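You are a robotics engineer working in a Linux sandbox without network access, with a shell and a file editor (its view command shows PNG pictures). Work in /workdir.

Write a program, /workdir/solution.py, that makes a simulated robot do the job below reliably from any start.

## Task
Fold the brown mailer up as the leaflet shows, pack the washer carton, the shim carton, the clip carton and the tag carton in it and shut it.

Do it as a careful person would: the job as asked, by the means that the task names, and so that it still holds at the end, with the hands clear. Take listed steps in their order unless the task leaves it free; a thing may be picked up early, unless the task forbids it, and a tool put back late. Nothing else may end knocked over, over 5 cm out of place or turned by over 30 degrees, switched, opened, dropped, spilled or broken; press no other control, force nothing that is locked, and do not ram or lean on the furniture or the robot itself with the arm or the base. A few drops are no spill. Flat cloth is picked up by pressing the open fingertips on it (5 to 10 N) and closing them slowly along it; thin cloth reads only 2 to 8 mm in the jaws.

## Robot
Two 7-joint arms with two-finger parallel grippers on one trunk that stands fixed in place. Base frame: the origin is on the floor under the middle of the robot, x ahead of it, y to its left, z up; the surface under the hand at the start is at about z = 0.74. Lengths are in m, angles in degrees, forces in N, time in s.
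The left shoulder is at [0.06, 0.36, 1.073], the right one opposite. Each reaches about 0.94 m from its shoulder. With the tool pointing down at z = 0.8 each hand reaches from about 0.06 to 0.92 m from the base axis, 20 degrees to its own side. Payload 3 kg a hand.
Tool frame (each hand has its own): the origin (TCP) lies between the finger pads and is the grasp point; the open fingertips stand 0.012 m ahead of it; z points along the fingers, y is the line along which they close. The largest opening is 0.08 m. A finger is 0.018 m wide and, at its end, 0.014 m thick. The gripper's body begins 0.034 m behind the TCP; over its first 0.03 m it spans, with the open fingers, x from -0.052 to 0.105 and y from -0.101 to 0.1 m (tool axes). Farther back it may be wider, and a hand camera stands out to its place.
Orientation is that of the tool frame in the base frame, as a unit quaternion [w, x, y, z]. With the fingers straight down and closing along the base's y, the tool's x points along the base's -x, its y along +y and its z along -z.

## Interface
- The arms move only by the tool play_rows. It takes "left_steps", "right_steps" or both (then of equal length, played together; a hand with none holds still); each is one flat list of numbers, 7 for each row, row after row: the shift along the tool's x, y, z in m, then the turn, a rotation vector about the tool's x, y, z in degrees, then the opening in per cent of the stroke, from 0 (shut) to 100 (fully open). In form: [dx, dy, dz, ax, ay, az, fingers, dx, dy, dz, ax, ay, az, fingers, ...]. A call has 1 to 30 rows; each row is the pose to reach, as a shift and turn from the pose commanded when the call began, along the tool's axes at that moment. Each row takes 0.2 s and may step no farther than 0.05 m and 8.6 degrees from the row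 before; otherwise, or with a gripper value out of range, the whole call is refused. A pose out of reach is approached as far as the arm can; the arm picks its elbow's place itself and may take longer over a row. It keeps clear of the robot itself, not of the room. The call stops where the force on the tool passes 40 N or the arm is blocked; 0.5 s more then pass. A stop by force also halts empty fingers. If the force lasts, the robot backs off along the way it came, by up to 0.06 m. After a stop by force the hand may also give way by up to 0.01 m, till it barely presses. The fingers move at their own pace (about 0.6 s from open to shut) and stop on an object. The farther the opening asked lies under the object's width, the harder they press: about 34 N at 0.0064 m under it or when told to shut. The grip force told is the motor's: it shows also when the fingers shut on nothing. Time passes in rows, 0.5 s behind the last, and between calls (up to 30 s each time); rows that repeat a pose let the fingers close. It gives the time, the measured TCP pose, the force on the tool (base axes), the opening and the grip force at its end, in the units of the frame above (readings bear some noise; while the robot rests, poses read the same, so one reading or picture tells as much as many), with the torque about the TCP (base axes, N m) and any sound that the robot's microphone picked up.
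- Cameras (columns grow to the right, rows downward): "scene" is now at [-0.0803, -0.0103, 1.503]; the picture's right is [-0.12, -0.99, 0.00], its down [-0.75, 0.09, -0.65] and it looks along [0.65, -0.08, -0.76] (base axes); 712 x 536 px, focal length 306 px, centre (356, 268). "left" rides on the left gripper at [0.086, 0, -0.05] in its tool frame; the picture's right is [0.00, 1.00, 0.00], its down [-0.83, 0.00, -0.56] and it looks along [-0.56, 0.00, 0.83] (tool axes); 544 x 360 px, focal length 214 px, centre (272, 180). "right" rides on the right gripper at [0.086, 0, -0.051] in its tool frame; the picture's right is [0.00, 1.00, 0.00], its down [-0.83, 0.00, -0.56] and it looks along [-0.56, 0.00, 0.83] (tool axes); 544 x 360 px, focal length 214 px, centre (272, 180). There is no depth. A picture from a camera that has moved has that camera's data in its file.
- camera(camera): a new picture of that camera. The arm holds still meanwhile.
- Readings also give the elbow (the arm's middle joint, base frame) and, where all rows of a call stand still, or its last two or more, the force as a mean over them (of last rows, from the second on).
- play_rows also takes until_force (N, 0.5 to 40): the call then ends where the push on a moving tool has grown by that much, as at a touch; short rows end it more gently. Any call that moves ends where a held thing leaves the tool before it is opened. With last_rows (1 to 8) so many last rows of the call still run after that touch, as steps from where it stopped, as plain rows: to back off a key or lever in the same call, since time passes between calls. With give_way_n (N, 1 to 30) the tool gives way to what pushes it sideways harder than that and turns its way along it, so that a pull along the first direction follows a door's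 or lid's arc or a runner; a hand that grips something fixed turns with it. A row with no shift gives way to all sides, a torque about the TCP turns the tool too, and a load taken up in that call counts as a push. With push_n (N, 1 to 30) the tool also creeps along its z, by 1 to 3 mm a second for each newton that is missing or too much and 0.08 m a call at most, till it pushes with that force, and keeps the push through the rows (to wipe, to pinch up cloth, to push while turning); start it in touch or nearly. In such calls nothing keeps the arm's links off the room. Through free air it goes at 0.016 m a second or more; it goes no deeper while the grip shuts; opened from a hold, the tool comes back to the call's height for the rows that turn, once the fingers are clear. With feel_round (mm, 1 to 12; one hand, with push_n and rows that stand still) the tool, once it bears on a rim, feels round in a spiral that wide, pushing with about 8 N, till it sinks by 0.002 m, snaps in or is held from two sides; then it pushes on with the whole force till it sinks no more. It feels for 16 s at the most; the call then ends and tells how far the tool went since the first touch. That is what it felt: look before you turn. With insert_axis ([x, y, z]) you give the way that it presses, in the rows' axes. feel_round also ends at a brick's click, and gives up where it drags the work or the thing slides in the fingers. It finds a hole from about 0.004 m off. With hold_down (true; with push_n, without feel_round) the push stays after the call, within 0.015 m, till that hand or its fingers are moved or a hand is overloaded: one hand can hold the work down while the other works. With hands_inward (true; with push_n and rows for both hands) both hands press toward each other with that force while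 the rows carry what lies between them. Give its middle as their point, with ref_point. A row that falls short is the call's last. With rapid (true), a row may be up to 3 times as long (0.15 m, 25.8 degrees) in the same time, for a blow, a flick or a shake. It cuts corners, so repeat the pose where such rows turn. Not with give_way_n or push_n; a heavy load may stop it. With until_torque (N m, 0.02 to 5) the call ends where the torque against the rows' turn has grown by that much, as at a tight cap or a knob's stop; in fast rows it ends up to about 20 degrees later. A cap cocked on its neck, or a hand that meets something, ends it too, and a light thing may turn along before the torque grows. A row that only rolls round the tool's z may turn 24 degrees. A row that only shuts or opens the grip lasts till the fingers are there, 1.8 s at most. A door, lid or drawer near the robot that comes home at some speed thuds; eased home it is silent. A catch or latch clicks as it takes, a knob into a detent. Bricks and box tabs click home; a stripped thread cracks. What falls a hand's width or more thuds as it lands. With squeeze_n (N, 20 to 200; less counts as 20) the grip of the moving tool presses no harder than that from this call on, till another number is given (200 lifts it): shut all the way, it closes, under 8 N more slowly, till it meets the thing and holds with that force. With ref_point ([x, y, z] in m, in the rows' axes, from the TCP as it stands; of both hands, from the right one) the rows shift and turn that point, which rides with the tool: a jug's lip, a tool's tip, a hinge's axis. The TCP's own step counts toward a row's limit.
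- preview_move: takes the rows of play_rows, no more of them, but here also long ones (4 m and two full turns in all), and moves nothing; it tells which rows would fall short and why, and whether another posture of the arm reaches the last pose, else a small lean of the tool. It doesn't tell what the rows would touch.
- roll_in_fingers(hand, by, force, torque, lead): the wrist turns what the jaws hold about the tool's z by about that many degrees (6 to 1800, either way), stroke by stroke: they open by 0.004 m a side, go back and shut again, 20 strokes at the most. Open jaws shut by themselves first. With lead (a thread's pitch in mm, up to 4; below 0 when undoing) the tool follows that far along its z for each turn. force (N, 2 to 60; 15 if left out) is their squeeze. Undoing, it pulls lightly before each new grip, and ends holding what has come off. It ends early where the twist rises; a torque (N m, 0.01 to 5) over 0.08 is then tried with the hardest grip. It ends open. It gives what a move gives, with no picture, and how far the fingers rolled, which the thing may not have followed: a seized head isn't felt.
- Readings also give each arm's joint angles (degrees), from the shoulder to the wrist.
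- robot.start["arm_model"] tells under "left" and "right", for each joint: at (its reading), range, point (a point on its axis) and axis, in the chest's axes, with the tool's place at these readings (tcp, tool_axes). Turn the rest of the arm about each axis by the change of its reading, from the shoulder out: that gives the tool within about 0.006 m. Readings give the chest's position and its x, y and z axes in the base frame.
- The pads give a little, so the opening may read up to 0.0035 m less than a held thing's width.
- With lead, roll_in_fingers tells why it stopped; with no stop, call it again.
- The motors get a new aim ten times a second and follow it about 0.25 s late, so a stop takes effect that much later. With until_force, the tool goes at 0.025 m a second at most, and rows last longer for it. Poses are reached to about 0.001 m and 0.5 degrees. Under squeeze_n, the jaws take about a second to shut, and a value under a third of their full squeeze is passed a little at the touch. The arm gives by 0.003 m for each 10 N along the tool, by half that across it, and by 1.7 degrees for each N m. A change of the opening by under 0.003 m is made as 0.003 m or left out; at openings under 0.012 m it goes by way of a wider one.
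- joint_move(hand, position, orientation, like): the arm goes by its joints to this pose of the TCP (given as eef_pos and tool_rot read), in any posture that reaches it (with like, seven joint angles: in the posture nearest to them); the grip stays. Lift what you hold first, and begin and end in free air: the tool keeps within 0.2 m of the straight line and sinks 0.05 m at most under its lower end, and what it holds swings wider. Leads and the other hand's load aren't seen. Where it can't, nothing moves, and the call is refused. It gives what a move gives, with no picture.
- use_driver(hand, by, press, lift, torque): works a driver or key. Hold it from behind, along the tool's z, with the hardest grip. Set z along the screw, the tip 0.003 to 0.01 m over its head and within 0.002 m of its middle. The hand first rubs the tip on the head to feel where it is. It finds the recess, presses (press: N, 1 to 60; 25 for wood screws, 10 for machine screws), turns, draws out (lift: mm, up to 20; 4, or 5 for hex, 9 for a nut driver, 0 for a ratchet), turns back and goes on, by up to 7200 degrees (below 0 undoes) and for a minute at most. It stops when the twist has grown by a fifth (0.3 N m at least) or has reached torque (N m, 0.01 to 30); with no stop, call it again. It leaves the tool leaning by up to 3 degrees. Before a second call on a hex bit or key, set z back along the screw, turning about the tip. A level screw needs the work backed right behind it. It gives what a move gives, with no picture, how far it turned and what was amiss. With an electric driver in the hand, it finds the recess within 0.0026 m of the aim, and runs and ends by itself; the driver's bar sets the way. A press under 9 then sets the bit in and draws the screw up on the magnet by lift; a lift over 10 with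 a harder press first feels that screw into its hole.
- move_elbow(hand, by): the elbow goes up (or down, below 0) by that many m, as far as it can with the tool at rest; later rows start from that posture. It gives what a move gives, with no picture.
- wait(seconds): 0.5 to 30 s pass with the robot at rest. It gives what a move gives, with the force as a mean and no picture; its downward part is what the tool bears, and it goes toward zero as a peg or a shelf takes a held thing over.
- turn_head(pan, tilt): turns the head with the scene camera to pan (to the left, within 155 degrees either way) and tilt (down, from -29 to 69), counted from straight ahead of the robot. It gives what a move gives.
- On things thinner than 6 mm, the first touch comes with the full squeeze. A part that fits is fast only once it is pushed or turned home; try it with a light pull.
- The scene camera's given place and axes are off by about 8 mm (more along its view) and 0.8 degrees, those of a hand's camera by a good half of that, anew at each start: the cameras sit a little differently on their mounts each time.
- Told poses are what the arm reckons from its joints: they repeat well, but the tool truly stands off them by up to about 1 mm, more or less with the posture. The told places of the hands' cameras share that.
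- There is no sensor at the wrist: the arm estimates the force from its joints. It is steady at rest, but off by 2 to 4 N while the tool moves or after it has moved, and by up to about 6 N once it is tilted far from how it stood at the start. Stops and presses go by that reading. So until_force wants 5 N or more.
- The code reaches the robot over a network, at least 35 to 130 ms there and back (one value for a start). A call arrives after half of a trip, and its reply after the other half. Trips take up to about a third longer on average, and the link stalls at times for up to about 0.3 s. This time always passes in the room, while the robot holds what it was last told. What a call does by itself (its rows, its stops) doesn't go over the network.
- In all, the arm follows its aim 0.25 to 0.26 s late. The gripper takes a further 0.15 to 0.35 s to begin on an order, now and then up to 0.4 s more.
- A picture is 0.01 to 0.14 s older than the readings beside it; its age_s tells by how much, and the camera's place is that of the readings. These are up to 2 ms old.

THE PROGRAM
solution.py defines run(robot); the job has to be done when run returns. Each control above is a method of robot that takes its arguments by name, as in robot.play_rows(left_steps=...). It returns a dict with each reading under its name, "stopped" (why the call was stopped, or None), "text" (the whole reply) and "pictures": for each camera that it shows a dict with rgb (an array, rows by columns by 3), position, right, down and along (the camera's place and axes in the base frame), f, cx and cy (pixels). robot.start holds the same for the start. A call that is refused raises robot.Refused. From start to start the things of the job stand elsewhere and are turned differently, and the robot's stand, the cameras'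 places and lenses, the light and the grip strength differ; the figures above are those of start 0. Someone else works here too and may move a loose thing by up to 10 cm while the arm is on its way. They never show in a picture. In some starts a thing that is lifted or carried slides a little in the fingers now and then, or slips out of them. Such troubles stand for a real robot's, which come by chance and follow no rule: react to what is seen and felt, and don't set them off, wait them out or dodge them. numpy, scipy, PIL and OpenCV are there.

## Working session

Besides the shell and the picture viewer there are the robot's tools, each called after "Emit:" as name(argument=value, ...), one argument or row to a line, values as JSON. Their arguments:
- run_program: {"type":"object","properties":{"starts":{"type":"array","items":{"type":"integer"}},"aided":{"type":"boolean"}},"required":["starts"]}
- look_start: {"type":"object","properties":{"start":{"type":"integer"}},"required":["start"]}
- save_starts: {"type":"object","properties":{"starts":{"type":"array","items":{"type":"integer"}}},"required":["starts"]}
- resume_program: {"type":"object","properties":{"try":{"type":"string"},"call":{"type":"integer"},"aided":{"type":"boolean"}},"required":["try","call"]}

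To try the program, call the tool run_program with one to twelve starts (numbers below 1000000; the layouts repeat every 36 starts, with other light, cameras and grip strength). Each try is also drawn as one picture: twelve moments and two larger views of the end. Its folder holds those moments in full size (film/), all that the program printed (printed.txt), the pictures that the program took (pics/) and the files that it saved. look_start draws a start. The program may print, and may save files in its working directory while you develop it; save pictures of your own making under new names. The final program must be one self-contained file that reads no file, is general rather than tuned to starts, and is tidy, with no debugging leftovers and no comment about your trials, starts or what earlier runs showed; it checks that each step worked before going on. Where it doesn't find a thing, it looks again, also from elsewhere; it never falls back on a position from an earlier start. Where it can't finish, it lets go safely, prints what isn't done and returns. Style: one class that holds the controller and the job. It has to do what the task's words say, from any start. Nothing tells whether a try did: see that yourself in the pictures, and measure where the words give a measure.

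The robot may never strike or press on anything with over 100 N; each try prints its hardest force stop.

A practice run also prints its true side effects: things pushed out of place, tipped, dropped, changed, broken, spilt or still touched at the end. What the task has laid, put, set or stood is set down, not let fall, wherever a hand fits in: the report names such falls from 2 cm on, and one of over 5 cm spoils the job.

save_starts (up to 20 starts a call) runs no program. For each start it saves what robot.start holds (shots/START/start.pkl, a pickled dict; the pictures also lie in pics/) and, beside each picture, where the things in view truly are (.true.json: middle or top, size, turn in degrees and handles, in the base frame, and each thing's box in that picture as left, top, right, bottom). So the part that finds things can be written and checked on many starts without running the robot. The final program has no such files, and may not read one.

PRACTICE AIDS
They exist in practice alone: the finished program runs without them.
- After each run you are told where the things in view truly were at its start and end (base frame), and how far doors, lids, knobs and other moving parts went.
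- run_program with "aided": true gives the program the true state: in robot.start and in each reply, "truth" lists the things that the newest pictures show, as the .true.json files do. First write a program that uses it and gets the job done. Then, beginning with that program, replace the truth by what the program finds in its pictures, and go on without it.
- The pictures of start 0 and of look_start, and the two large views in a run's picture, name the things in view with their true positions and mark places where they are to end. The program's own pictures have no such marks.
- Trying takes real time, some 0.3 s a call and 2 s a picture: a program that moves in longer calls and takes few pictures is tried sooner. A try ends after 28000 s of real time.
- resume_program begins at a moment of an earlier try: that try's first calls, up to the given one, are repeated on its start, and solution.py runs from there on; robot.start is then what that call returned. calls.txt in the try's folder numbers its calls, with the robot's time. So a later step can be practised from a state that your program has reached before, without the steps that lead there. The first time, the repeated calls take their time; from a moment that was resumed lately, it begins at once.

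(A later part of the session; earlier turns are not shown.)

```bash
cd /workdir; cat src/g_pack.py src/h_shut.py
```

```text
    # ------------------------------------------------------------------ cartons

    def nearer_hand(self, name):
        return min(HAND, key=lambda side: span(side, self.cartons[name].p))

    def cluttered(self, name):
        """The cells that something other than this carton and the flat blank stands on."""
        others = painted([cuboid(carton) for other, carton in self.cartons.items() if other != name])
        return others | (~self.free & (MAP[..., 0] > self.edge + 8))

    def carton_pose(self, carton, grip, height, gap):
        """The hand over a carton, its fingertips at this height above the table."""
        along = turn(Z, carton.yaw + grip.heading) @ X
        c, s = cos_sin(grip.tilt)
        R = frame(-c * Z - s * along, along)
        return Pose(carton.p + grip.offset * along + height * Z - R @ TIP, R, gap)

    def carton_grip(self, name, across, offset):
        """A grip with the carton's long (0) or short (1) measure between the jaws, leaning if it is far."""
        carton, side = self.cartons[name], self.nearer_hand(name)
        home = unit((SHOULDER * (1, -side, 0) - carton.p) * (1, 1, 0))
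        heading = min((90 * (1 - across) + extra for extra in (0, 180)),
                      key=lambda angle: abs(wrap(carton.yaw + angle - 180)))
        facing = turn(Z, carton.yaw + heading) @ X @ home
        lack = max(0.0, span(side, carton.p) - REACH)
        return Grip(side, heading, offset, min(lack / 3.3 / max(facing, 0.1), 90), carton.size[across])

    def grip_risk(self, name, grip):
        """How much the fingers, and less so the hand's body, would stand over other things."""
        pose, clutter = self.carton_pose(self.cartons[name], grip, 0, 0), self.cluttered(name)

        def under(length, width):
            corners = [pose.p + pose.R @ (a * length, b * width, 0) for a in (-1, 1) for b in (-1, 1)]
            return np.sum(painted([corners]) & clutter)

        return (10 * under(12, grip.width / 2 + 23) + under(14, grip.width / 2 + 30) + under(30, 105) / 10
                + abs(grip.offset) / 5 + (grip.width > 40) + grip.tilt / 5 + 30 * max(0, grip.tilt - 28))

    def awkward(self, name):
        """Whether a carton lies too far off or too close to other things to be taken for packing."""
        carton = self.cartons[name]
        return (span(self.nearer_hand(name), carton.p) > REACH
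                or np.sum(painted([cuboid(carton)], 24) & self.cluttered(name)) > 3)

    def parking_place(self, name, barred, unwanted):
        """The nearest free place outside the barred cells and, if it can be, outside the unwanted."""
        carton, side = self.cartons[name], self.nearer_hand(name)
        cost = np.linalg.norm(MAP - carton.p, axis=2) + 1000 * widened(unwanted, 32, 20)
        cost += 2000 * widened(self.cluttered(name), 60, 48) + 30 * np.maximum(span(side, MAP) - REACH + 8, 0)
        cost[widened(barred | self.cluttered(name) | ~self.free, 36, 24) | (side * (self.bench - MAP[..., 1]) < 0)] = np.inf
        if np.isinf(cost.min()):
            raise Setback(f"there is no room to set the {name} carton aside")
        return MAP[np.unravel_index(cost.argmin(), cost.shape)].copy()

    def travel(self, side, pose):
        """Takes an empty hand, fingers down, over everything to a pose."""
        self.lift_clear(side)
        self.swing(side, shifted(pose, max(0, TABLE + 235 - pose.p[2]) * Z), "down")
        self.move({side: pose}, step=40)

    def make_room(self, pose):
        """Slides the box along the table's edge if it stands where a hand has to come down."""
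        hand = painted([pose.p + np.array([(x, y, 0) for x in xs for y in (-half, half)]) @ pose.R.T
                        for xs, half in (((-32, 32), 102), ((-55, 108), 22))])
        if not np.any(painted(outlines(self.fold, self.origin, self.yaw), 6) & hand):
            return
        away = np.sign(self.origin[1] - pose.p[1])
        for shift in range(30, 190, 10):
            place = self.origin + away * shift * Y
            if abs(place[1] - self.bench) < 170 and not np.any(painted(outlines(self.fold, place, -90), 14) & hand):
                return self.slide_box(place)
        raise Setback("the box is in the hand's way")

    def pick_up(self, name, grip, depth):
        """Grips a carton after a close look. Fails if it no longer lies as it was last seen."""
        side, carton, gap = grip.side, self.cartons[name], min(STROKE, grip.width + 13)
        if self.locked:
            self.make_room(self.carton_pose(carton, grip, 0, gap))
        self.rest(-side)
        self.travel(side, self.carton_pose(carton, grip, carton.size[2] + 65, gap))
        score, seen = self.spot_carton(name, self.look(HAND[side]))
        if score < 0.8:
            self.search_carton(name)
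            return False
        seen = self.cartons[name] = seen._replace(yaw=carton.yaw + wrap(seen.yaw - carton.yaw, 180))
        if np.linalg.norm(seen.p - carton.p) > 14 or abs(seen.yaw - carton.yaw) > 15 or any(seen.size != carton.size):
            return False
        self.move({side: self.carton_pose(seen, grip, seen.size[2] + 8, gap)})
        if not self.move({side: self.carton_pose(seen, grip, seen.size[2] - depth, gap)}, step=5, until_force=9):
            if abs(self.jaws(side, 0, squeeze_n=20) - grip.width) < 4.5:
                return True
        self.release(grip, 13)
        return False

    def release(self, grip, play):
        self.jaws(grip.side, min(STROKE, grip.width + play), squeeze_n=200)
        self.move({grip.side: shifted(self.goal[grip.side], 75 * Z)})

    def carry(self, name, grip, poses, landing):
        """Carries the held carton through the poses and lowers it. Fails if it slips out on the way."""
        side = grip.side

        def held():
            return abs(self.measured(side).gap - grip.width) < 6

        try:
            self.move({side: poses}, step=30, twist=7, carrying=True)
            self.move({side: landing}, step=5, carrying=True, until_force=9)
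            arrived = held()
        except Setback as setback:
            print("Setback:", setback)
            arrived = False
            if held():
                lowered = shifted(self.goal[side], (landing.p[2] - self.goal[side].p[2]) * Z)
                self.move({side: lowered}, step=5, until_force=9)
        self.cartons[name] = self.cartons[name]._replace(p=self.goal[side].p * (1, 1, 0) + TABLE * Z)
        self.release(grip, 6)
        return arrived

    def park(self, name, barred, unwanted):
        """Sets a carton down, square to the table, at a place where it is out of the way."""
        grip = min((self.carton_grip(name, *way) for way in ((1, 0), (1, 15), (1, -15), (0, 0))),
                   key=lambda option: self.grip_risk(name, option))
        place = self.parking_place(name, barred, unwanted)
        if not self.pick_up(name, grip, 12.5):
            return
        carton = self.cartons[name]
        low = carton.size[2] - 12.5
        square = wrap(carton.yaw + grip.heading - 180)
        parked = carton._replace(p=place, yaw=carton.yaw - (square if grip.heading % 180 == 0 else square - 90 * np.sign(square)))
        way = [self.carton_pose(carton, grip, low + 24, 0), self.carton_pose(parked, grip, low + 24, 0),
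               self.carton_pose(parked, grip, low + 6, 0)]
        if self.carry(name, grip, way, self.carton_pose(parked, grip, low + 0.5, 0)):
            self.cartons[name] = parked
        else:
            self.search_carton(name)

    def clear_away(self, barred, unwanted):
        """Parks the cartons that lie on the barred cells, the farthest first."""
        for _ in range(14):
            astray = [name for name, carton in self.cartons.items() if np.any(painted([cuboid(carton)]) & barred)]
            if not astray:
                return
            self.park(max(astray, key=lambda name: self.cartons[name].p[0]), barred, unwanted)
        raise Setback("the cartons cannot be cleared out of the way")

    def stow(self, name, u, v, offset):
        """Takes a carton round the open lid and lays it in the box, then looks where it lies."""
        grip = self.carton_grip(name, 0, offset)
        self.rest(-grip.side)
        self.confirm_place([self.look("scene")], 9)
        if not self.pick_up(name, grip, 9):
            return
        carton, side = self.cartons[name], grip.side
        low = carton.size[2] - 9
        start = self.local(carton.p)

        def over(u, v, w, tilt=0.0):
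            return self.at((u, v, w), inward(-np.sign(u), tilt), -Y, 0)

        # The hand's body stays above the walls; its lean keeps the outer finger off the side wall.
        wide = side * max(265, abs(start[0])) if start[1] > 30 else start[0]
        end = max(25.5, low + 6)
        way = [self.carton_pose(carton, grip, low + 24, 0), over(wide, start[1], low + 24),
               over(wide, min(start[1], 0), low + 24), over(side * 205, -5, low + 28), over(side * 160, -5, low + 78),
               over(u, v, low + 78, 5), over(u, v, end + 8, 5)]
        self.carry(name, grip, way, over(u, v, end, 5))
        self.search_carton(name)

    def boxed(self, name):
        return np.all(np.abs(self.local(self.cartons[name].p)[:2]) < (90, FLOOR))

    def lies_inside(self, name):
        """Whether a hand's camera, raised over the box, sees the carton's colour on the floor."""
        side = min(HAND, key=lambda side: np.linalg.norm(self.goal[side].p - self.origin))
        self.rest(-side)
        self.travel(side, self.at((side * 20, 5, 150), -Z, -Y, 60))
        view = self.look(HAND[side])
        self.move({side: self.at((side * 270, -10, 170), -Z, -Y, 60)}, step=45)
        with suppress(Setback):
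            self.locate([view])
        spots = self.world([[(u, v, 21) for u in np.arange(-88, 88, 1.0)] for v in np.arange(-56, 56, 1.0)])
        tones = sample(view.tones, project(view, spots))
        beside_label = cv2.dilate(pale(tones).astype(np.uint8), np.ones((9, 9), np.uint8)) > 0
        return np.sum(coloured(tones, name) & beside_label) > 120 or np.sum(coloured(tones, name, 1.7)) > 250

    # ------------------------------------------------------------------ flaps and lid

    @property
    def lean(self):
        """The lid's angle from +v: 90 upright, 180 shut."""
        return 90 + self.fold["lid"]

    def wall_grip(self, side, gap, w=30.0, out=0.0):
        return self.at((side * (94.5 + out), -30, w), -Z, -Y, gap)

    def hold_wall(self, side):
        """Steadies the box by one of its double side walls."""
        self.lift_clear(side)
        self.swing(side, self.wall_grip(side, 34, 230, 90), "down")
        self.move({side: [self.wall_grip(side, 34, 110), self.wall_grip(side, 34)]}, step=20)
        self.jaws(side, 0)
        self.check_pinch(side, "side wall", 7, 13)

    def leave_wall(self, side):
        self.jaws(side, 30)
        self.move({side: [self.wall_grip(side, 30, 100), self.wall_grip(side, 30, 140, 160)]}, step=25)

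    def slide_box(self, place):
        """Draws the box by a side wall to a place, and turns it square to the table."""
        side = LEFT if place[1] > self.origin[1] else RIGHT
        self.rest(-side)
        self.hold_wall(side)
        self.origin, self.yaw = place, -90.0
        self.move({side: self.wall_grip(side, 0)}, step=10, twist=3, dwell=1)
        self.leave_wall(side)
        self.size_up()

    def fold_tuck(self, side):
        """Pinches the tuck flap from the side and bends it so far that it stays springy."""
        c, s = cos_sin(25)

        def pose(angle, gap, out=0.0):
            along = ray(self.lean + angle)
            z = -side * c * X - s * along
            return self.at(on_lid(self.lean, side * 64, LID) + 36 * along - out * z, z, along, gap, TCP)

        now = self.fold["tuck"]
        self.lift_clear(side)
        self.swing(side, pose(now, 60, 90), "flap")
        self.move({side: [pose(now, 60, 60), pose(now, 60)]}, step=20)
        self.jaws(side, 0)
        self.check_pinch(side, "tuck flap")
        self.move({side: [pose(angle, 0) for angle in np.linspace(now, 115, 9)[1:]]}, twist=5, dwell=20)
        self.move({side: [pose(angle, 0) for angle in (100, 85, 70)]})
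        self.jaws(side, 30)
        self.move({side: [pose(70, 30, 90), shifted(pose(70, 30, 90), self.axes @ (side * 70 * X))]}, step=25)
        self.fold["tuck"] = 65.0

    def fold_wing(self, side):
        """Sweeps a wing of the lid in and squeezes it against the lid, so that it springs back to square."""
        c, s = cos_sin(10)
        along = ray(self.lean)

        def pose(u, front, gap):
            return self.at(on_lid(self.lean, side * u, 50, front - gap / 2), -side * c * X - s * along, along, gap)

        self.swing(side, pose(220, -20, 40), "flap")
        self.move({side: [pose(170, -28, 40), pose(125, -28, 40)]}, step=20)
        sweep = ((125, 15, 40), (121, 28, 44), (111, 37, 52), (99, 42, 56), (87, 43, 56), (72, 38, 50), (58, 28, 38))
        self.move({side: [pose(*stage) for stage in sweep]}, step=7, dwell=1)
        self.move({side: pose(58, 7.5, 9)}, step=3, dwell=3)
        self.wait(6)
        self.move({side: [pose(58, 24, 30), pose(125, 24, 30), pose(215, 24, 30)]}, step=12)
        self.fold[part("wing", side)] = 98.0

    def clamp(self, side):
        """Holds the box down by two fingertips on the outer edge of a side wall."""
        def pose(u, w):
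            return self.at((side * u, 10, w), inward(side, 40), side * X, 60)

        self.lift_clear(side)
        self.swing(side, pose(180, 170), "clamp")
        self.move({side: [pose(150, 130), pose(100, 80), pose(100, 74)]}, step=20, dwell=2)
        unloaded = self.force(side)[2]
        for w in (66, 63, 61, 59, 57, 55):
            self.move({side: pose(100, w)}, step=4, dwell=2)
            if self.force(side)[2] - unloaded > 13:
                return
        raise Setback("the side wall was not felt under the clamping hand")

    def stand_lid(self, side):
        """Pushes the lid past upright from behind, so that it then stands about upright."""
        def pose(lean, back=0.0, up=0.0):
            return self.at(on_lid(lean, side * 20, 104, -SKIN) + (0, 9 + back, up), -Z, -Y, 0)

        self.lift_clear(side)
        self.swing(side, pose(self.lean, 30, 110), "down")
        self.move({side: pose(self.lean, 30)}, step=25)
        self.move({side: [pose(lean) for lean in np.linspace(self.lean, 116, 6)]}, step=10, dwell=18)
        self.move({side: [pose(100), pose(85, 10), pose(85, 20, 100)]}, step=15)
        self.fold["lid"] = 5.0

    def shut_lid(self, side):
        """Takes lid and tuck flap in the fork of the open jaws, steers the flap in and presses the lid home."""
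        gap = 40.0

        def pose(lean, slant, along, out=0.0, back=0.0):
            tip = on_lid(lean, -side * 20, along, -SKIN - back) + gap / 2 * ray(slant + 90) + out * ray(slant)
            return self.at(tip, -ray(slant), side * X, gap)

        def fork(lean, slant, tuck, **clearance):
            (c, s), (c_tuck, s_tuck) = cos_sin(lean - slant), cos_sin(tuck)
            return pose(lean, slant, LID - gap * s + (SKIN + (gap * c - SKIN) * c_tuck) / s_tuck, **clearance)

        start = min(self.lean, 140)
        slant = min(start - 18, 105)
        self.swing(side, fork(start, slant, 90, out=110), "across")
        self.move({side: [fork(start, slant, 90, out=50, back=4), fork(start, slant, 90, out=10, back=4),
                          fork(start, slant, 95, back=1)]}, step=10)
        self.move({side: [fork(*stage) for stage in ((105, 82, 92), (120, 94, 92), (135, 104, 96))
                          if stage[0] > start + 3]}, step=10)
        self.move({side: [fork(*stage) for stage in ((141, 108, 106), (146, 110, 114), (151, 110, 114),
                                                     (156, 110, 113), (161, 110, 108))]}, step=4)
        self.move({side: [pose(*stage) for stage in ((165, 100, 76), (170, 90, 76), (175, 90, 74))]}, step=5)
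        for lean, along in ((178, 72), (180, 70), (182, 70), (184, 70)):
            self.move({side: pose(lean, 90, along)}, step=4, dwell=2)
            if self.force(side)[2] > 22:
                break
        self.wait(6)
        self.move({side: pose(184, 90, 70, out=100)}, step=12)
        self.fold.update({"lid": 90.0, "tuck": 90.0})

    def is_shut(self):
        """Whether a close look from the side shows the lid down and the tuck flap inside."""
        self.move({RIGHT: [self.flank(RIGHT, 200, -10, 100, STROKE), self.flank(RIGHT, 150, -10, 45, STROKE)]})
        views = [self.look("right")]
        self.move({RIGHT: self.flank(RIGHT, 225, 30, 170, STROKE)})
        return (self.read_folds(views, {"lid": range(60, 94)}) >= 87
                and self.read_folds(views, {"tuck": (90, *range(0, 60, 4))}) == 90)
```

```bash
cd /workdir; cat src/i_job.py src/z_dev.py src/x1.py src/x2.py src/x3.py; cat sm.sh sm.py lg.sh res.py mk.sh off.py shw.py ed.py
```

```text
    # ------------------------------------------------------------------ the stages of the job
    # Each stage looks first, does what is missing, and tells whether it has been seen to be complete.

    def bring_blank(self):
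        """Clears the way and slides the blank to where its front wall hangs over the table's edge."""
        self.survey()
        target = np.array([self.edge + 90, self.bench, TABLE])
        room = painted([[target + (v, u, 0) for u in (-335, 335) for v in (-150, 180)],
                        [target + (v, u, 0) for u in (-160, 160) for v in (0, 245)],
                        *outlines(FLAT, target, -90)], 6)
        swept = []
        for share in np.linspace(0, 1, 16):
            origin, yaw = self.origin + share * (target - self.origin), self.yaw + share * wrap(-90 - self.yaw)
            swept += outlines(FLAT, origin, yaw)
            swept.append(origin + np.array([(u, v, 0) for u in (-195, 195) for v in (-90, 90)]) @ turn(Z, yaw).T)
        self.clear_away(painted(swept, 8), room)
        self.rest()
        self.slide_blank(target, -90.0)
        self.clear_away(room, room)
        return True

    def front_wall(self):
        """Folds the front wall well past upright and keeps hold of it."""
        if not self.hold and self.fold["front"] < 25:
            self.fold["front"] = 0.0
            self.size_up(RIGHT)
            if abs(self.origin[0] - self.edge - 90) > 6 or abs(wrap(self.yaw + 90)) > 3:
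                self.bring_blank()
                return False
            self.fork_front()
        self.hold_front(LEFT)
        self.turn_front(126)
        self.wait(8)
        self.check_pinch(LEFT, "front wall")
        return True

    def back_wall(self):
        self.hold_front(LEFT)
        self.turn_front(80)
        if self.fold["back"] < 25:
            self.raise_back()
        else:
            self.carry_to(self.edge + 90)
            back = self.read_folds(self.size_up(RIGHT), {"back": range(0, 98, 3), "lid": range(-33, 7, 3)})
            if not 25 < back < 80:
                return back >= 80
            self.take_wing()
        self.crease_back()
        return False

    def ears(self, side):
        self.hold_front(-side)
        self.turn_front(90)
        views = self.size_up(side)
        pending = [end for end, name in ((1, "back ear"), (-1, "front ear"))
                   if self.read_folds(views, {part(name, side): range(-60, 120, 3)}) < 78]
        for end in pending:
            self.fold_ear(side, end)
        self.sounds = ""
        return not pending

    def side_wall(self, side):
        self.hold_front(-side)
        self.turn_front(90)
        if self.fold[part("side", side)] < 30:
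            self.raise_side(side)
            self.check_pinch(-side, "front wall")
        if self.read_folds([self.inspect(side), self.look("scene")], {part("side", side): range(0, 95, 3)}) < 30:
            return False
        self.roll_side(side)
        if not self.lock_side(side):
            return False
        self.fold["back"] = 90.0
        self.locked += ["front", "back", part("side", side), part("rim", side)]
        return True

    def free_box(self):
        """Lets go of the erected box and measures it and its lid. Gives the views."""
        self.let_go_front()
        views = self.size_up()
        self.read_folds(views, {"lid": np.arange(-50, 93, 1.5)})
        return views

    def stand_back(self):
        self.free_box()
        self.rest()
        return True

    def packing(self):
        """Lays the nearest carton in the box, in two rows of two."""
        name = min(self.cartons, key=lambda name: np.linalg.norm(self.cartons[name].p - self.origin))
        if self.boxed(name):
            self.search_carton(name)
        elif self.awkward(name):
            box = painted([self.world([(u, v, 0) for u in (-220, 220) for v in (-110, 170)])])
            self.park(name, box, box)
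        else:
            self.stow(name, *SLOTS[-len(self.cartons)])
        return self.boxed(name) and bool(self.cartons.pop(name))

    def centred_box(self):
        """Measures the box, first bringing it back before the robot if it has strayed. Gives the views."""
        views, place = self.free_box(), np.array([self.edge + 95, self.bench, TABLE])
        if np.linalg.norm(self.origin - place) < 30 and abs(wrap(self.yaw + 90)) < 6:
            return views
        self.slide_box(place)
        return self.free_box()

    def tuck_flap(self):
        if self.read_folds(self.centred_box(), {"tuck": range(-15, 120, 3)}) > 48:
            return True
        self.hold_wall(LEFT)
        self.fold_tuck(RIGHT)
        self.leave_wall(LEFT)
        return False

    def wings(self):
        views = self.centred_box()
        for side in (RIGHT, LEFT):
            if self.read_folds(views, {part("wing", side): range(-15, 125, 3)}) < 84:
                self.hold_wall(-side)
                self.fold_wing(side)
                self.leave_wall(-side)
                return False
        return True

    def closing(self):
        self.centred_box()
        if self.fold["lid"] > 70 and self.is_shut():
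            return True
        self.clamp(LEFT)
        if self.fold["lid"] < -3:
            self.stand_lid(RIGHT)
            self.read_folds([self.inspect(RIGHT)], {"lid": np.arange(-30, 40, 1.5)})
        self.shut_lid(RIGHT)
        self.move({LEFT: shifted(self.goal[LEFT], self.axes @ (-40, 0, 60))})
        return False

    # ------------------------------------------------------------------ the job

    def recover(self):
        """Gets the hands free after a setback and finds the mailer anew."""
        for side in HAND:
            if not self.hold or side != self.hold[0]:
                self.withdraw(side)
        if self.hold:
            with suppress(Setback):
                self.turn_front(self.fold["front"])
                self.size_up(-self.hold[0])
                return
            self.let_go_front()
        self.find_mailer()
        if self.fold["front"] > 25:
            self.size_up()

    def persist(self, stage):
        """Repeats a stage till it is complete. Tells whether it got so far."""
        upset = False
        for _ in range(7):
            try:
                if upset:
                    self.recover()
                upset = False
                if stage():
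                    return True
            except Setback as setback:
                print("Setback:", setback)
                upset = True
        return False

    def stages(self):
        return [
            ("bringing the blank to the table's edge", self.bring_blank),
            ("folding up the front wall", self.front_wall),
            ("folding up the back wall", self.back_wall),
            ("folding in the right ears", lambda: self.ears(RIGHT)),
            ("locking the right side wall", lambda: self.side_wall(RIGHT)),
            ("folding in the left ears", lambda: self.ears(LEFT)),
            ("locking the left side wall", lambda: self.side_wall(LEFT)),
            ("letting go of the box", self.stand_back),
            *((f"packing the {nth} carton", self.packing) for nth in ("first", "second", "third", "fourth")),
            ("folding the tuck flap", self.tuck_flap),
            ("folding the lid's wings", self.wings),
            ("shutting the lid", self.closing)]

    def work(self, stages):
        while stages and self.persist(stages[0][1]):
            del stages[0]
        for side in HAND:
            with suppress(Setback):
                if stages:
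                    self.withdraw(side)
                self.rest(side)
        print("Not done: " + "; ".join(name for name, _ in stages) if stages else "The mailer is packed and shut.")

import traceback, builtins, pickle, sys, copy, base64, zlib
def log(*a):
    with open('log.txt','a') as f: builtins.print(*a,file=f)
def print(*a):
    e=sys.exc_info()[1]; log(*a,*([[f.name for f in traceback.extract_tb(e.__traceback__) if f.name not in('g','<lambda>','persist')]] if e else []))
def short(k): return ''.join(w[0] for w in k.split())
class Dev(MailerJob):
    def __init__(s,robot):
        s.T={}; s.data=[]; s.states={}; s.tag=''; super().__init__(robot); s.truth(robot.start)
    def truth(s,r):
        tr=r.get('truth') or []
        if isinstance(tr,dict): tr=tr.get('things',[])
        s.fresh={t['name'].replace('brown mailer ',''):t for t in tr} or getattr(s,'fresh',{}); s.T.update(s.fresh)
    def call(s,c,**a):
        r=super().call(c,**a); s.truth(r)
        ex={k:v for k,v in r.items() if not (k.startswith(('left_','right_','chest','head')) or 'allow a turn' in k or k in ('t','text','stopped','truth','pictures','arm_model','taken','stops so far'))}
        if ex: log('   note #%d %s:'%(s.robot.n,[f.name for f in traceback.extract_stack() if f.name not in('call','move','g','jaws','swing','look','snap')][-1]),str(ex).replace('out of reach, approached as far as the arm can','OOR').replace('; the commanded pose is now the measured one','')[:170])
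        return r
    def snap(s,cam,tag=''):
        r=s.call('camera',camera=cam); p=dict(r['pictures'][cam]); rgb=p.pop('rgb')
        s.data.append(dict(cam=cam,tag=tag,pic=p,png=cv2.imencode('.png',rgb)[1],truth=dict(s.T),tfold=s.tfold(),tint=s.tint[cam].copy(),locked=list(s.locked),n=s.robot.n,fresh=list(s.fresh),fold=dict(s.fold),origin=s.origin.copy(),yaw=s.yaw,mount=s.mount[cam].copy()))
        return r['pictures'][cam]
    def save(s): pickle.dump(s.data,open('data.pkl','wb')); open('states.txt','w').write(repr({n:{k:(base64.b64encode(zlib.compress(np.packbits(v).tobytes())) if k=='free' else v) for k,v in st.items()} for n,st in s.states.items()}))
    def true_pose(s):
        m=s.T['brown mailer']; return np.array([m['centre'][0]*1000,m['centre'][1]*1000,TABLE]),m['yaw']
    def note(s,tag,*sides):
        o=''
        for h in sides:
            p=s.measured(h); o+=f" {HAND[h][0]}:{np.round(s.local(p.p+p.R@TIP),1).tolist()} g{p.gap:.1f} F{np.round(s.force(h)@s.axes).astype(int).tolist()}"
        m=s.T.get('brown mailer')
        if m:
            a=' '.join(f"{short(k)}={v['now']:.0f}" for k,v in sorted(s.fresh.items()) if 'now' in v and abs(v['now'])>1.5)
            o+=f" | m{np.round(s.local(np.array(m['centre'])*1000)).astype(int).tolist()} {wrap(m['yaw']-s.yaw):.0f} t{m['tilt']} {a}"
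        log(f"{s.reading['t']:.0f} {tag}{o}")
    def rl(s,tag,h):
        t=s.tfold(); p=s.measured(h); a=[t.get(part(n,h),0) for n in('side','rim','lining')]
        u=98+63*np.cos(np.radians(a[0]))+7*np.cos(np.radians(a[0]+a[1]))+63.9*np.cos(np.radians(sum(a))); w=1.5+63*np.sin(np.radians(a[0]))+7*np.sin(np.radians(a[0]+a[1]))+63.9*np.sin(np.radians(sum(a)))
        log(f"{tag} {a} tab u{u:.1f} w{w:.1f} tip{np.round(s.local(p.p+p.R@TIP),1)[::2].tolist()} g{p.gap:.1f} F{np.round(s.force(h)@s.axes).astype(int).tolist()} G{s.reading[HAND[h]+'_grasp_force']}")
    def move(s,ways,*a,**k):
        r=super().move(ways,*a,**k); f=sys._getframe(1)
        if f.f_code.co_name in s.verbose: s.rl(f'     #{s.robot.n}',next(iter(ways)))
        return r
    verbose=()
    def joints(s,h): log('    j',HAND[h],np.round(s.reading[HAND[h]+'_joint angles']).astype(int).tolist())
    def look(s,cam):
        return s.view_of(cam,s.snap(cam,sys._getframe(1).f_code.co_name+'<'+sys._getframe(2).f_code.co_name+'<'+sys._getframe(3).f_code.co_name+'<'+sys._getframe(4).f_code.co_name))
    def tfold(s):
        o={}
        for k in PANELS:
            n=k.rstrip('+-'); n={'front':'front wall','back':'back wall','tuck':'tuck flap','wing':'lid wing','side':'outer wall','rim':'wall top','lining':'inner wall'}.get(n,n)
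            n={'+':'right ','-':'left '}.get(k[-1],'')+n
            if n in s.T: o[k]=s.T[n]['now']
        return o
    def read_folds(s,views,ch):
        r=super().read_folds(views,ch); t=s.tfold(); log('   read',*[f"{n}={s.fold[n]:.0f}/{t.get(n,np.nan):.0f}" for n in ch]); return r
    def locate(s,views):
        try: r=super().locate(views); log(f"   locate {r:.1f} bare/agree {s.bare[0]}/{s.bare[1]} {s.err()}"); return r
        except Setback: log(f"   locate FAIL {s.bare} {s.err()}"); raise
    def match_mailer(s,v):
        r=super().match_mailer(v); log('   match %.2f'%r[0]); return r
    def persist(s,stage):
        r=super().persist(stage); s.state(''); log(f'STAGE {s.k} {r} #{s.robot.n}'); s.k+=1; return r
    k=0
    def err(s):
        if 'brown mailer' not in s.T: return ''
        o,y=s.true_pose(); return f"err{np.round((s.origin-o)@s.axes,1)[:2].tolist()} {wrap(s.yaw-y):.1f}"
    def spot_carton(s,name,view,*a):
        r=super().spot_carton(name,view,*a); t=s.T.get(name+' carton')
        if sys._getframe(1).f_code.co_name in('pick_up','search_carton'):
            log(f"   spot {name} {r[0]:.2f}",*([np.round(r[1].p[:2]-np.array(t['centre'][:2])*1000,1),round(wrap(r[1].yaw-t['yaw'],180))] if r[1] and t else []))
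        return r
def traced(name):
    f=getattr(Dev,name)
    def g(s,*a,**k):
        s.calls0=s.ncalls(); r=f(s,*a,**k); arg=[x for x in a if isinstance(x,(str,int))]
        t=s.T.get(str(arg[0])+' carton') if arg else None
        s.note(f"#{s.ncalls()} {name}{arg}->{r}"+(f" c{np.round(s.local(np.array(t['centre'])*1000)).astype(int).tolist()} {wrap(t['yaw']-s.yaw,180):.0f} t{t['tilt']}" if t else '')+(f" hold{np.round(s.hold,1).tolist()}" if s.hold else '')); s.state(name); return r
    setattr(Dev,name,g)
Dev.ncalls=lambda s:s.robot.n
def state(s,name):
    s.states[s.robot.n]={k:copy.deepcopy(getattr(s,k)) for k in 'origin yaw fold hold edge left bench free mount tint cartons sounds locked goal T'.split()}
Dev.state=state
class Counted:
    def __init__(s,r): s.r=r; s.n=0; s.start=r.start; s.Refused=r.Refused
    def __getattr__(s,k):
        def f(**a): s.n+=1; return getattr(s.r,k)(**a)
        return f
for n in 'survey slide_blank park fork_front raise_back take_wing crease_back fold_ear raise_side lock_side stow fold_tuck fold_wing clamp stand_lid shut_lid recover slide_box'.split(): traced(n)
def restore(j,st):
    for k,v in st.items():
        if k=='free': v=np.unpackbits(np.frombuffer(zlib.decompress(base64.b64decode(v)),np.uint8))[:MAP[...,0].size].reshape(MAP.shape[:2])>0
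        if k=='T': v={**v,**j.T}
        if k=='goal': v={h:shifted(j.goal[h],gap=v[h].gap) for h in v}
        setattr(j,k,v)
def run(robot):
    j=Dev(Counted(robot))
    try: main(j)
    except Setback as e: log('SETBACK',e,[f.name for f in traceback.extract_tb(e.__traceback__) if f.name!='g'][2:],'#',j.robot.n); j.snap('scene','fail'); j.note('fail',LEFT,RIGHT); j.joints(LEFT); j.joints(RIGHT)
    except Exception: log('CRASH','\n'.join(l[:160] for l in traceback.format_exc().split('\n') if '^^' not in l)[-900:])
    finally: j.save()
def eye_pose(eye,z,x):
    R=frame(z,x); return Pose(np.array(eye,float)-R@np.array([86,0,-50.]),R,80)
Dev.confirm_blank=lambda s:(s.snap('left','cage'),s.snap('right','cage'))
def main(j):
    j.rest(); j.take(j.robot.turn_head(pan=0,tilt=52)); j.move({h:shifted(j.goal[h],gap=80) for h in HAND},dwell=3); j.snap('scene','survey')
    j.origin,j.yaw=j.true_pose(); m=j.origin+j.axes@[0,85,0]
    for s in HAND:
        j.swing(s,eye_pose(m+[-210,-s*40,290],-Z,-X),'down'); j.snap(HAND[s],'A')
        j.swing(s,eye_pose(m+[-30,-s*220,290],-Z,-s*Y),'across'); j.snap(HAND[s],'B')
        n=j.T.get('knurled nut'); j.edge=round((n['centre'][0]-.138)*1000) if n else 400
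        j.swing(s,eye_pose([j.edge+80,m[1]-s*60,TABLE+300],[-.56,0,-.83],-X),'down'); j.snap(HAND[s],'C'); j.rest(s)
    n=j.T['knurled nut']['centre']; j.edge=round((n[0]-.138)*1000); j.bench=max(0,n[1]*1000+410); log(j.edge,j.bench,j.origin,j.yaw)
    j.slide_blank(np.array([j.edge+90,j.bench,TABLE]),-90); j.snap('left','slid'); j.snap('right','slid'); j.note('slid',LEFT,RIGHT)
    j.rest()
    j.swing(RIGHT,eye_pose(j.origin+[0,-260,200],inward(1,20)[[1,0,2]]*[1,-1,1],-Y),'across')
    j.raise_front(); j.snap('right','front24'); j.note('pinch',LEFT); j.joints(LEFT)
    j.turn_front(24,126); j.wait(8); j.snap('right','front126'); j.note('over',LEFT); j.turn_front(126,80); j.jaws(LEFT,50); j.wait(2); j.snap('right','frontrest'); j.note('rest',LEFT)
def main(j): j.work(j.stages())
from numpy import array,float32
def main(j):
    S={551.0: (295, {'origin': array([ 4.54664925e+02, -6.66451649e-01,  7.40000000e+02]), 'yaw': np.float64(-90.14647093163904), 'fold': {'floor': 0.0, 'front': 90, 'back': 90.0, 'lid': np.float64(-17.0), 'tuck': 0.0, 'front ear-': 90, 'back ear-': 90, 'wing-': 0.0, 'side-': 90.0, 'rim-': 90.0, 'lining-': 90.0, 'front tab-': 0.0, 'back tab-': 0.0, 'front ear+': 93, 'back ear+': 90, 'wing+': 0.0, 'side+': 90.0, 'rim+': 90.0, 'lining+': 90.0, 'front tab+': 0.0, 'back tab+': 0.0}, 'hold': None, 'edge': np.float64(350.37361111111113), 'left': np.float64(312.0), 'bench': 0, 'free': b'eJzt2EtuwyAQAFAiV3JX9RG4RncczT5BeyXveg2qXsDdeWFBwY7TgGdgRrKbpGKWo+kzf2iEKFGiRIkSJUpworG5COuz5UPhC78H/8Xj3V9LBv8ixInDdzxeMHlR+H/MKx5fz+mppfJLuqLy0ietliS+m1tjmgnrM3goaNvR+CVnmvFI3loeb22neHzN43ukHOGN5PFowDwaf8o/C1FhSxjifWDDDvBzPLUsXqTaA/Bun3/y+A49eSC+HfBRBcpri0/aTjyv9a8ti8cD5BP1hX90XmOfgHlDvgwXvlcsnnidXHh0nwDlbscODN6XcnhXqhm8G0eDPl/gzmrq2Gs7vH+Q+flKHlqraXftsy+bascj5XHrXctt53jiien5obIGfQpueeMGf8A6G/G+Feg8bXlfaVKv2Ij3leg8bflq5lsy7yvRgdzyvjVT6r0Q8nO7e0nmfWakX+VzuxlHms8kO7vlk52N+El9vyXfXtCZQ5/aJRSPpy/MJeSxfOIDEJ/6AMyjww/z+OzuwnNbLx+av6+xB3ijOPx4HgAa/0sQ+PGKyPM6IDL8FBFpXl+lCPyWSPLX+vkpmeJNkGuzfM/jpyB3c77j8WOQUzy+ujUfWnk+SN2c10FO5vhwHZ9uzfc8PlzHd8Y3OH8CeJHg5XYd5/lwm6R4xeHXf5So/Lmcyksef7n3gUbCv6VZYBcuRyBQXh3Lr2NpgHTqFxF9DG95fAPzFcJfpqoP8wrh15UQbZO9eMXjLyuh4/HROsb4GuElwq8rIaJOOT7KA/wPPwTg1A==',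 'mount': {'scene': array([ 1.79826233,  1.3760844 , 34.91708762,  0.25417425,  0.20608333,
        0.44591928]), 'left': array([ 1.48664084, -2.00772501, -0.39843645, -0.03079897,  0.12345053,
        0.07073276]), 'right': array([-1.26405598,  2.43281494, -4.88073959,  0.30877473,  0.26954148,
       -0.0185903 ])}, 'tint': {'scene': array([0.41238579, 0.09577811, 0.        ]), 'left': array([0.4252196 , 0.14273492, 0.        ]), 'right': array([0.44254949, 0.12749866, 0.        ])}, 'cartons': {'shim': Carton(p=array([448.92216916, 131.68113901, 740.        ]), yaw=np.float64(90.06445558180747), size=array([62., 36., 18.])), 'clip': Carton(p=array([ 508., -368.,  740.]), yaw=np.float64(0.0), size=array([62., 36., 18.])), 'tag': Carton(p=array([ 660., -280.,  740.]), yaw=np.float64(180.0), size=array([62., 36., 18.]))}, 'sounds': 'click, click', 'locked': ['front', 'back', 'side+', 'rim+', 'front', 'back', 'side-', 'rim-'], 'goal': {-1: Pose(p=array([ 391.4,   91.5, 1019.7]), R=array([[-0.99999   , -0.00400396,  0.00199198],
       [-0.00399596,  0.999984  ,  0.00400396],
       [-0.00200798,  0.00399596, -0.99999   ]]), gap=60), 1: Pose(p=array([ 380.6, -399.9, 1050.3]), R=array([[-9.999960e-01,  1.999996e-03, -1.999996e-03],
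       [ 1.999996e-03,  9.999980e-01,  1.999996e-06],
       [ 1.999996e-03, -1.999996e-06, -9.999980e-01]]), gap=28)}, 'T': {'brown mailer': {'name': 'brown mailer', 'centre': [0.452, 0.0, 0.741], 'size': [0.196, 0.118, 0.003], 'yaw': -90.0, 'tilt': 0, 'foot_top_z': [0.74, 0.743]}, 'washer carton': {'name': 'washer carton', 'centre': [0.473, 0.036, 0.752], 'size': [0.062, 0.036, 0.018], 'yaw': -89.0, 'tilt': 0, 'foot_top_z': [0.743, 0.761]}, 'inside': {'name': 'brown mailer inside', 'top': [0.456, 0.0, 0.743], 'size': [0.152, 0.091], 'yaw': -90.0}, 'shim carton': {'name': 'shim carton', 'centre': [0.447, 0.131, 0.749], 'size': [0.062, 0.036, 0.018], 'yaw': 89.0, 'tilt': 0, 'foot_top_z': [0.74, 0.758]}, 'clip carton': {'name': 'clip carton', 'centre': [0.506, -0.369, 0.749], 'size': [0.062, 0.036, 0.018], 'yaw': 0.0, 'tilt': 0, 'foot_top_z': [0.74, 0.758]}, 'tag carton': {'name': 'tag carton', 'centre': [0.66, -0.281, 0.749], 'size': [0.062, 0.036, 0.018], 'yaw': 180.0, 'tilt': 0, 'foot_top_z': [0.74, 0.758]}, 'right inner wall': {'name': 'brown mailer right inner wall', 'centre': [0.452, -0.09, 0.773], 'handles': [[0.452, -0.09, 0.75]], 'moves': 'turns', 'axis': [-1.0, 0.01, 0.0], 'pivot': [0.452, -0.091, 0.804], 'now': 86.9, 'shut_open': [90.0, 0.0]}, 'right wall top': {'name': 'brown mailer right wall top', 'centre': [0.452, -0.095, 0.804], 'moves': 'turns', 'axis': [-1.0, 0.0, 0.0], 'pivot': [0.452, -0.099, 0.804], 'now': 92.5, 'shut_open': [90.0, 0.0]}, 'right outer wall': {'name': 'brown mailer right outer wall', 'centre': [0.451, -0.099, 0.773], 'moves': 'turns', 'axis': [-1.0, 0.01, 0.0], 'pivot': [0.451, -0.098, 0.741], 'now': 89.6, 'shut_open': [90.0, 0.0]}, 'knurled nut': {'name': 'knurled nut', 'centre': [0.488, -0.465, 0.749], 'size': [0.034, 0.034, 0.018],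 'yaw': -90.0, 'tilt': 0, 'foot_top_z': [0.74, 0.758]}, 'right back ear': {'name': 'brown mailer right back ear', 'centre': [0.484, -0.095, 0.772], 'handles': [[0.463, -0.095, 0.768]], 'moves': 'turns', 'axis': [0.0, 0.0, -1.0], 'pivot': [0.51, -0.095, 0.774], 'now': 89.5, 'shut_open': [90.0, 0.0]}, 'right front ear': {'name': 'brown mailer right front ear', 'centre': [0.417, -0.095, 0.772], 'handles': [[0.437, -0.096, 0.768]], 'moves': 'turns', 'axis': [0.0, 0.0, 1.0], 'pivot': [0.39, -0.095, 0.774], 'now': 89.5, 'shut_open': [90.0, 0.0]}, 'left inner wall': {'name': 'brown mailer left inner wall', 'centre': [0.452, 0.091, 0.774], 'handles': [[0.452, 0.091, 0.751]], 'moves': 'turns', 'axis': [1.0, 0.0, 0.0], 'pivot': [0.452, 0.092, 0.805], 'now': 91.4, 'shut_open': [90.0, 0.0]}, 'clamp strap': {'name': 'clamp strap', 'centre': [0.563, -0.5, 0.746], 'size': [0.084, 0.03, 0.012], 'yaw': -90.0, 'tilt': 0, 'foot_top_z': [0.74, 0.752]}, 'heel block': {'name': 'heel block', 'centre': [0.648, -0.47, 0.75], 'size': [0.024, 0.036, 0.021], 'yaw': -90.0, 'tilt': 0, 'foot_top_z': [0.74, 0.761]}, 'left wall top': {'name': 'brown mailer left wall top', 'centre': [0.452, 0.095, 0.805], 'moves': 'turns', 'axis': [1.0, 0.0, 0.0], 'pivot': [0.452, 0.099, 0.804], 'now': 87.9, 'shut_open': [90.0, 0.0]}, 'thick washer': {'name': 'thick washer', 'centre': [0.488, -0.535, 0.744], 'size': [0.026, 0.026, 0.008], 'yaw': -90.0, 'tilt': 0, 'foot_top_z': [0.74, 0.748]}, 'right lid wing': {'name': 'brown mailer right lid wing', 'centre': [0.529, -0.11, 0.86], 'handles': [[0.533, -0.133, 0.871]], 'moves': 'turns', 'axis': [-0.31, 0.0, -0.95], 'pivot': [0.528, -0.087, 0.858], 'now': 0.3, 'shut_open': [90.0, 0.0]}, 'tee bolt': {'name': 'tee bolt', 'centre': [0.648, -0.535, 0.776], 'size': [0.022, 0.022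, 0.072], 'yaw': -90.0, 'tilt': 0, 'foot_top_z': [0.74, 0.812]}, 'left outer wall': {'name': 'brown mailer left outer wall', 'centre': [0.452, 0.098, 0.773], 'moves': 'turns', 'axis': [1.0, 0.0, 0.0], 'pivot': [0.452, 0.098, 0.741], 'now': 89.6, 'shut_open': [90.0, 0.0]}, 'left front ear': {'name': 'brown mailer left front ear', 'centre': [0.42, 0.095, 0.772], 'handles': [[0.441, 0.095, 0.768]], 'moves': 'turns', 'axis': [0.0, 0.0, -1.0], 'pivot': [0.394, 0.095, 0.774], 'now': 89.5, 'shut_open': [90.0, 0.0]}, 'front wall': {'name': 'brown mailer front wall', 'centre': [0.393, 0.0, 0.773], 'moves': 'turns', 'axis': [0.0, 1.0, 0.0], 'pivot': [0.393, 0.0, 0.741], 'now': 90.0, 'shut_open': [90.0, 0.0]}, 'left back ear': {'name': 'brown mailer left back ear', 'centre': [0.485, 0.095, 0.772], 'handles': [[0.464, 0.095, 0.768]], 'moves': 'turns', 'axis': [0.0, 0.0, 1.0], 'pivot': [0.511, 0.095, 0.774], 'now': 89.5, 'shut_open': [90.0, 0.0]}, 'back wall': {'name': 'brown mailer back wall', 'centre': [0.511, 0.0, 0.773], 'moves': 'turns', 'axis': [0.0, -1.0, 0.0], 'pivot': [0.511, 0.0, 0.741], 'now': 90.2, 'shut_open': [90.0, 0.0]}, 'left lid wing': {'name': 'brown mailer left lid wing', 'centre': [0.529, 0.11, 0.86], 'handles': [[0.532, 0.133, 0.871]], 'moves': 'turns', 'axis': [0.31, 0.0, 0.95], 'pivot': [0.528, 0.087, 0.858], 'now': 0.7, 'shut_open': [90.0, 0.0]}, 'lid': {'name': 'brown mailer lid', 'centre': [0.529, 0.0, 0.859], 'moves': 'turns', 'axis': [0.0, -1.0, 0.0], 'pivot': [0.511, 0.0, 0.804], 'now': -18.3, 'shut_open': [90.0, 0.0]}, 'tuck flap': {'name': 'brown mailer tuck flap', 'centre': [0.555, 0.0, 0.94], 'handles': [[0.562, 0.0, 0.959]], 'moves': 'turns', 'axis': [0.0, -1.0, 0.0], 'pivot': [0.547, 0.0, 0.913], 'now': 0.0, 'shut_open': [90.0, 0.0]}, 'leaflet': {'name':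 'leaflet', 'centre': [0.924, -0.07, 0.873], 'size': [0.42, 0.193, 0.265], 'yaw': -86.0, 'tilt': 0, 'foot_top_z': [0.74, 1.005]}}})}
    j.robot.n,st=S[min(S,key=lambda t:abs(t-j.reading['t']))]
    restore(j,st)
    j.k=9; j.work(j.stages()[9:])
# sm.sh N [width]: anomalies of the last N runs
for D in $(ls -d /workdir/runs/* | tail -${1:-1}); do echo "== $(basename $D) $(tail -1 $D/calls.txt)"; python3 /workdir/sm.py $D ${2:-150}; done
import sys,re
L=open(sys.argv[1]+'/log.txt').read().split('\n'); W=int(sys.argv[2]); out=[]
mn=[int(m.group(1)) for l in L if (m:=re.search(r'locate [\d.]+ bare/agree \d+/(\d+)',l))]
for l in L:
    l=l.replace('; the commanded pose is now the measured one','').replace('the force on the tool ','').replace(' (the readings are from after the stop)','')
    if m:=re.search(r'#(\d+) lock_side\[(.*?)\]->(\w+)',l): out.append(f"lock{m[2]} #{m[1]} {m[3]} "+' '.join(re.findall(r'[lr]wt=\d+',l)))
    elif m:=re.search(r"#(\d+) stow\['(\w+)'.*?( c\[.*?t\d+) \| (m\[.*?\])",l): out.append(f"stow {m[2]} #{m[1]}{m[3]} {m[4]}")
    elif m:=re.search(r'#(\d+) shut_lid.*',l): out.append(f"shut #{m[1]} "+' '.join(re.findall(r' (l=-?\d+|tf=\d+|[lr]lw=\d+)',l)))
    elif re.search(r'Setback|SETBACK|CRASH|Error|FAIL|False #|Not done|packed and|slide_box|recover\[|take_wing',l): out.append(l[:W])
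    elif 'note' in l and 'click' not in l and not ('held thing' in l): out.append(l[:W])
    elif m:=re.search(r'spot \w+ ([\d.]+)',l):
        if float(m[1])<.8: out.append(l.strip())
    elif l.startswith('   read'):
        for n,a,b in re.findall(r'([a-z][a-z +-]*)=(-?\d+)/(-?\d+)',l[7:]):
            if abs(int(a)-int(b))>7 and 'side' not in n or (n=='lid' and int(b)>70): out.append(f'read {n} {a}/{b}')
print(' | '.join(out)); print('  least agree',min(mn) if mn else None)
# lg.sh [width] [n runs]
for D in $(ls -d /workdir/runs/* | tail -${2:-1}); do echo "== $(basename $D) $(tail -1 $D/calls.txt)"; cat $D/log.txt 2>/dev/null | cut -c1-${1:-220}; done
# res.py RUN:CALL[,RUN:CALL...] 'code' : build a solution.py that resumes from the job state after that call
import sys,glob,os
from off import *
from numpy import array,float32
S={}
for rc in sys.argv[1].split(','):
    run,n=rc.split(':'); n=int(n); d=glob.glob(f'runs/{run}')[0]
    t=[float(l.split()[1]) for l in open(d+'/calls.txt') if l.split()[0]==str(n)][0]
    A=eval(open(d+'/states.txt').read()); S[t]=(n,A[max(k for k in A if k<=n)])
code=sys.argv[2]
if os.path.exists(code): code=open(code).read()
open('src/x3.py','w').write("from numpy import array,float32\ndef main(j):\n    S="+repr(S)+"\n    j.robot.n,st=S[min(S,key=lambda t:abs(t-j.reading['t']))]\n    restore(j,st)\n"+"".join("    "+l+"\n" for l in code.split("\n")))
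os.system('sh mk.sh x3')
cd /workdir/src; cat [a-w]_*.py z_dev.py $1.py > ../solution.py; python3 -c "import ast;ast.parse(open('/workdir/solution.py').read())"
# offline helpers
import pickle,glob,sys,os,cv2,numpy as np
src=''.join(open(f).read() for f in sorted(glob.glob('/workdir/src/[a-w]_*.py')))
exec(compile(src,'built','exec'),globals())
def data(run):
    D=pickle.load(open(glob.glob(f'/workdir/runs/{run}')[0]+'/data.pkl','rb'))
    for d in D: d['pic']['rgb']=cv2.imdecode(d['png'],1)
    return D
class Fake:
    start={h+k:v for h in('left','right') for k,v in(('_tool_rot',[0,0,1,0]),('_eef_pos',[0,0,1]),('_gripper_width',.08))}
def job(): return MailerJob(Fake())
def tpose(d):
    m=d['truth']['brown mailer']; return np.array([m['centre'][0]*1000,m['centre'][1]*1000,740.]),m['yaw']
# shw.py RUN cols scale idx... : montage of the logged looks -> m1.png
from off import *
D=data(sys.argv[1]); cols=int(sys.argv[2]); sc=float(sys.argv[3])
ims=[]
for i in sys.argv[4:]:
    crop=None
    if ':' in i: i,c=i.split(':'); crop=list(map(int,c.split(',')))
    d=D[int(i)]; m=d['pic']['rgb'][...,::-1]
    if crop: m=m[crop[1]:crop[3],crop[0]:crop[2]]
    m=cv2.resize(m,None,fx=sc,fy=sc,interpolation=cv2.INTER_CUBIC).copy(); cv2.putText(m,f"{i} #{d['n']} {d['tag'][:22]}",(3,12),0,.4,(0,255,255)); ims.append(m)
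h=max(m.shape[0] for m in ims); w=max(m.shape[1] for m in ims)
W=np.zeros((h*((len(ims)+cols-1)//cols),w*cols,3),np.uint8)
for k,m in enumerate(ims): W[k//cols*h:k//cols*h+m.shape[0],k%cols*w:k%cols*w+m.shape[1]]=m
cv2.imwrite('m1.png',W)
def sub(f,old,new,cnt=1):
    s=open('src/'+f).read(); assert s.count(old)>=1,(f,old); open('src/'+f,'w').write(s.replace(old,new) if cnt==0 else s.replace(old,new,cnt))
def cut(f,a,b,new):
    s=open('src/'+f).read(); i=s.index(a); k=s.index(b,i) if b else len(s); open('src/'+f,'w').write(s[:i]+new+s[k:])
```

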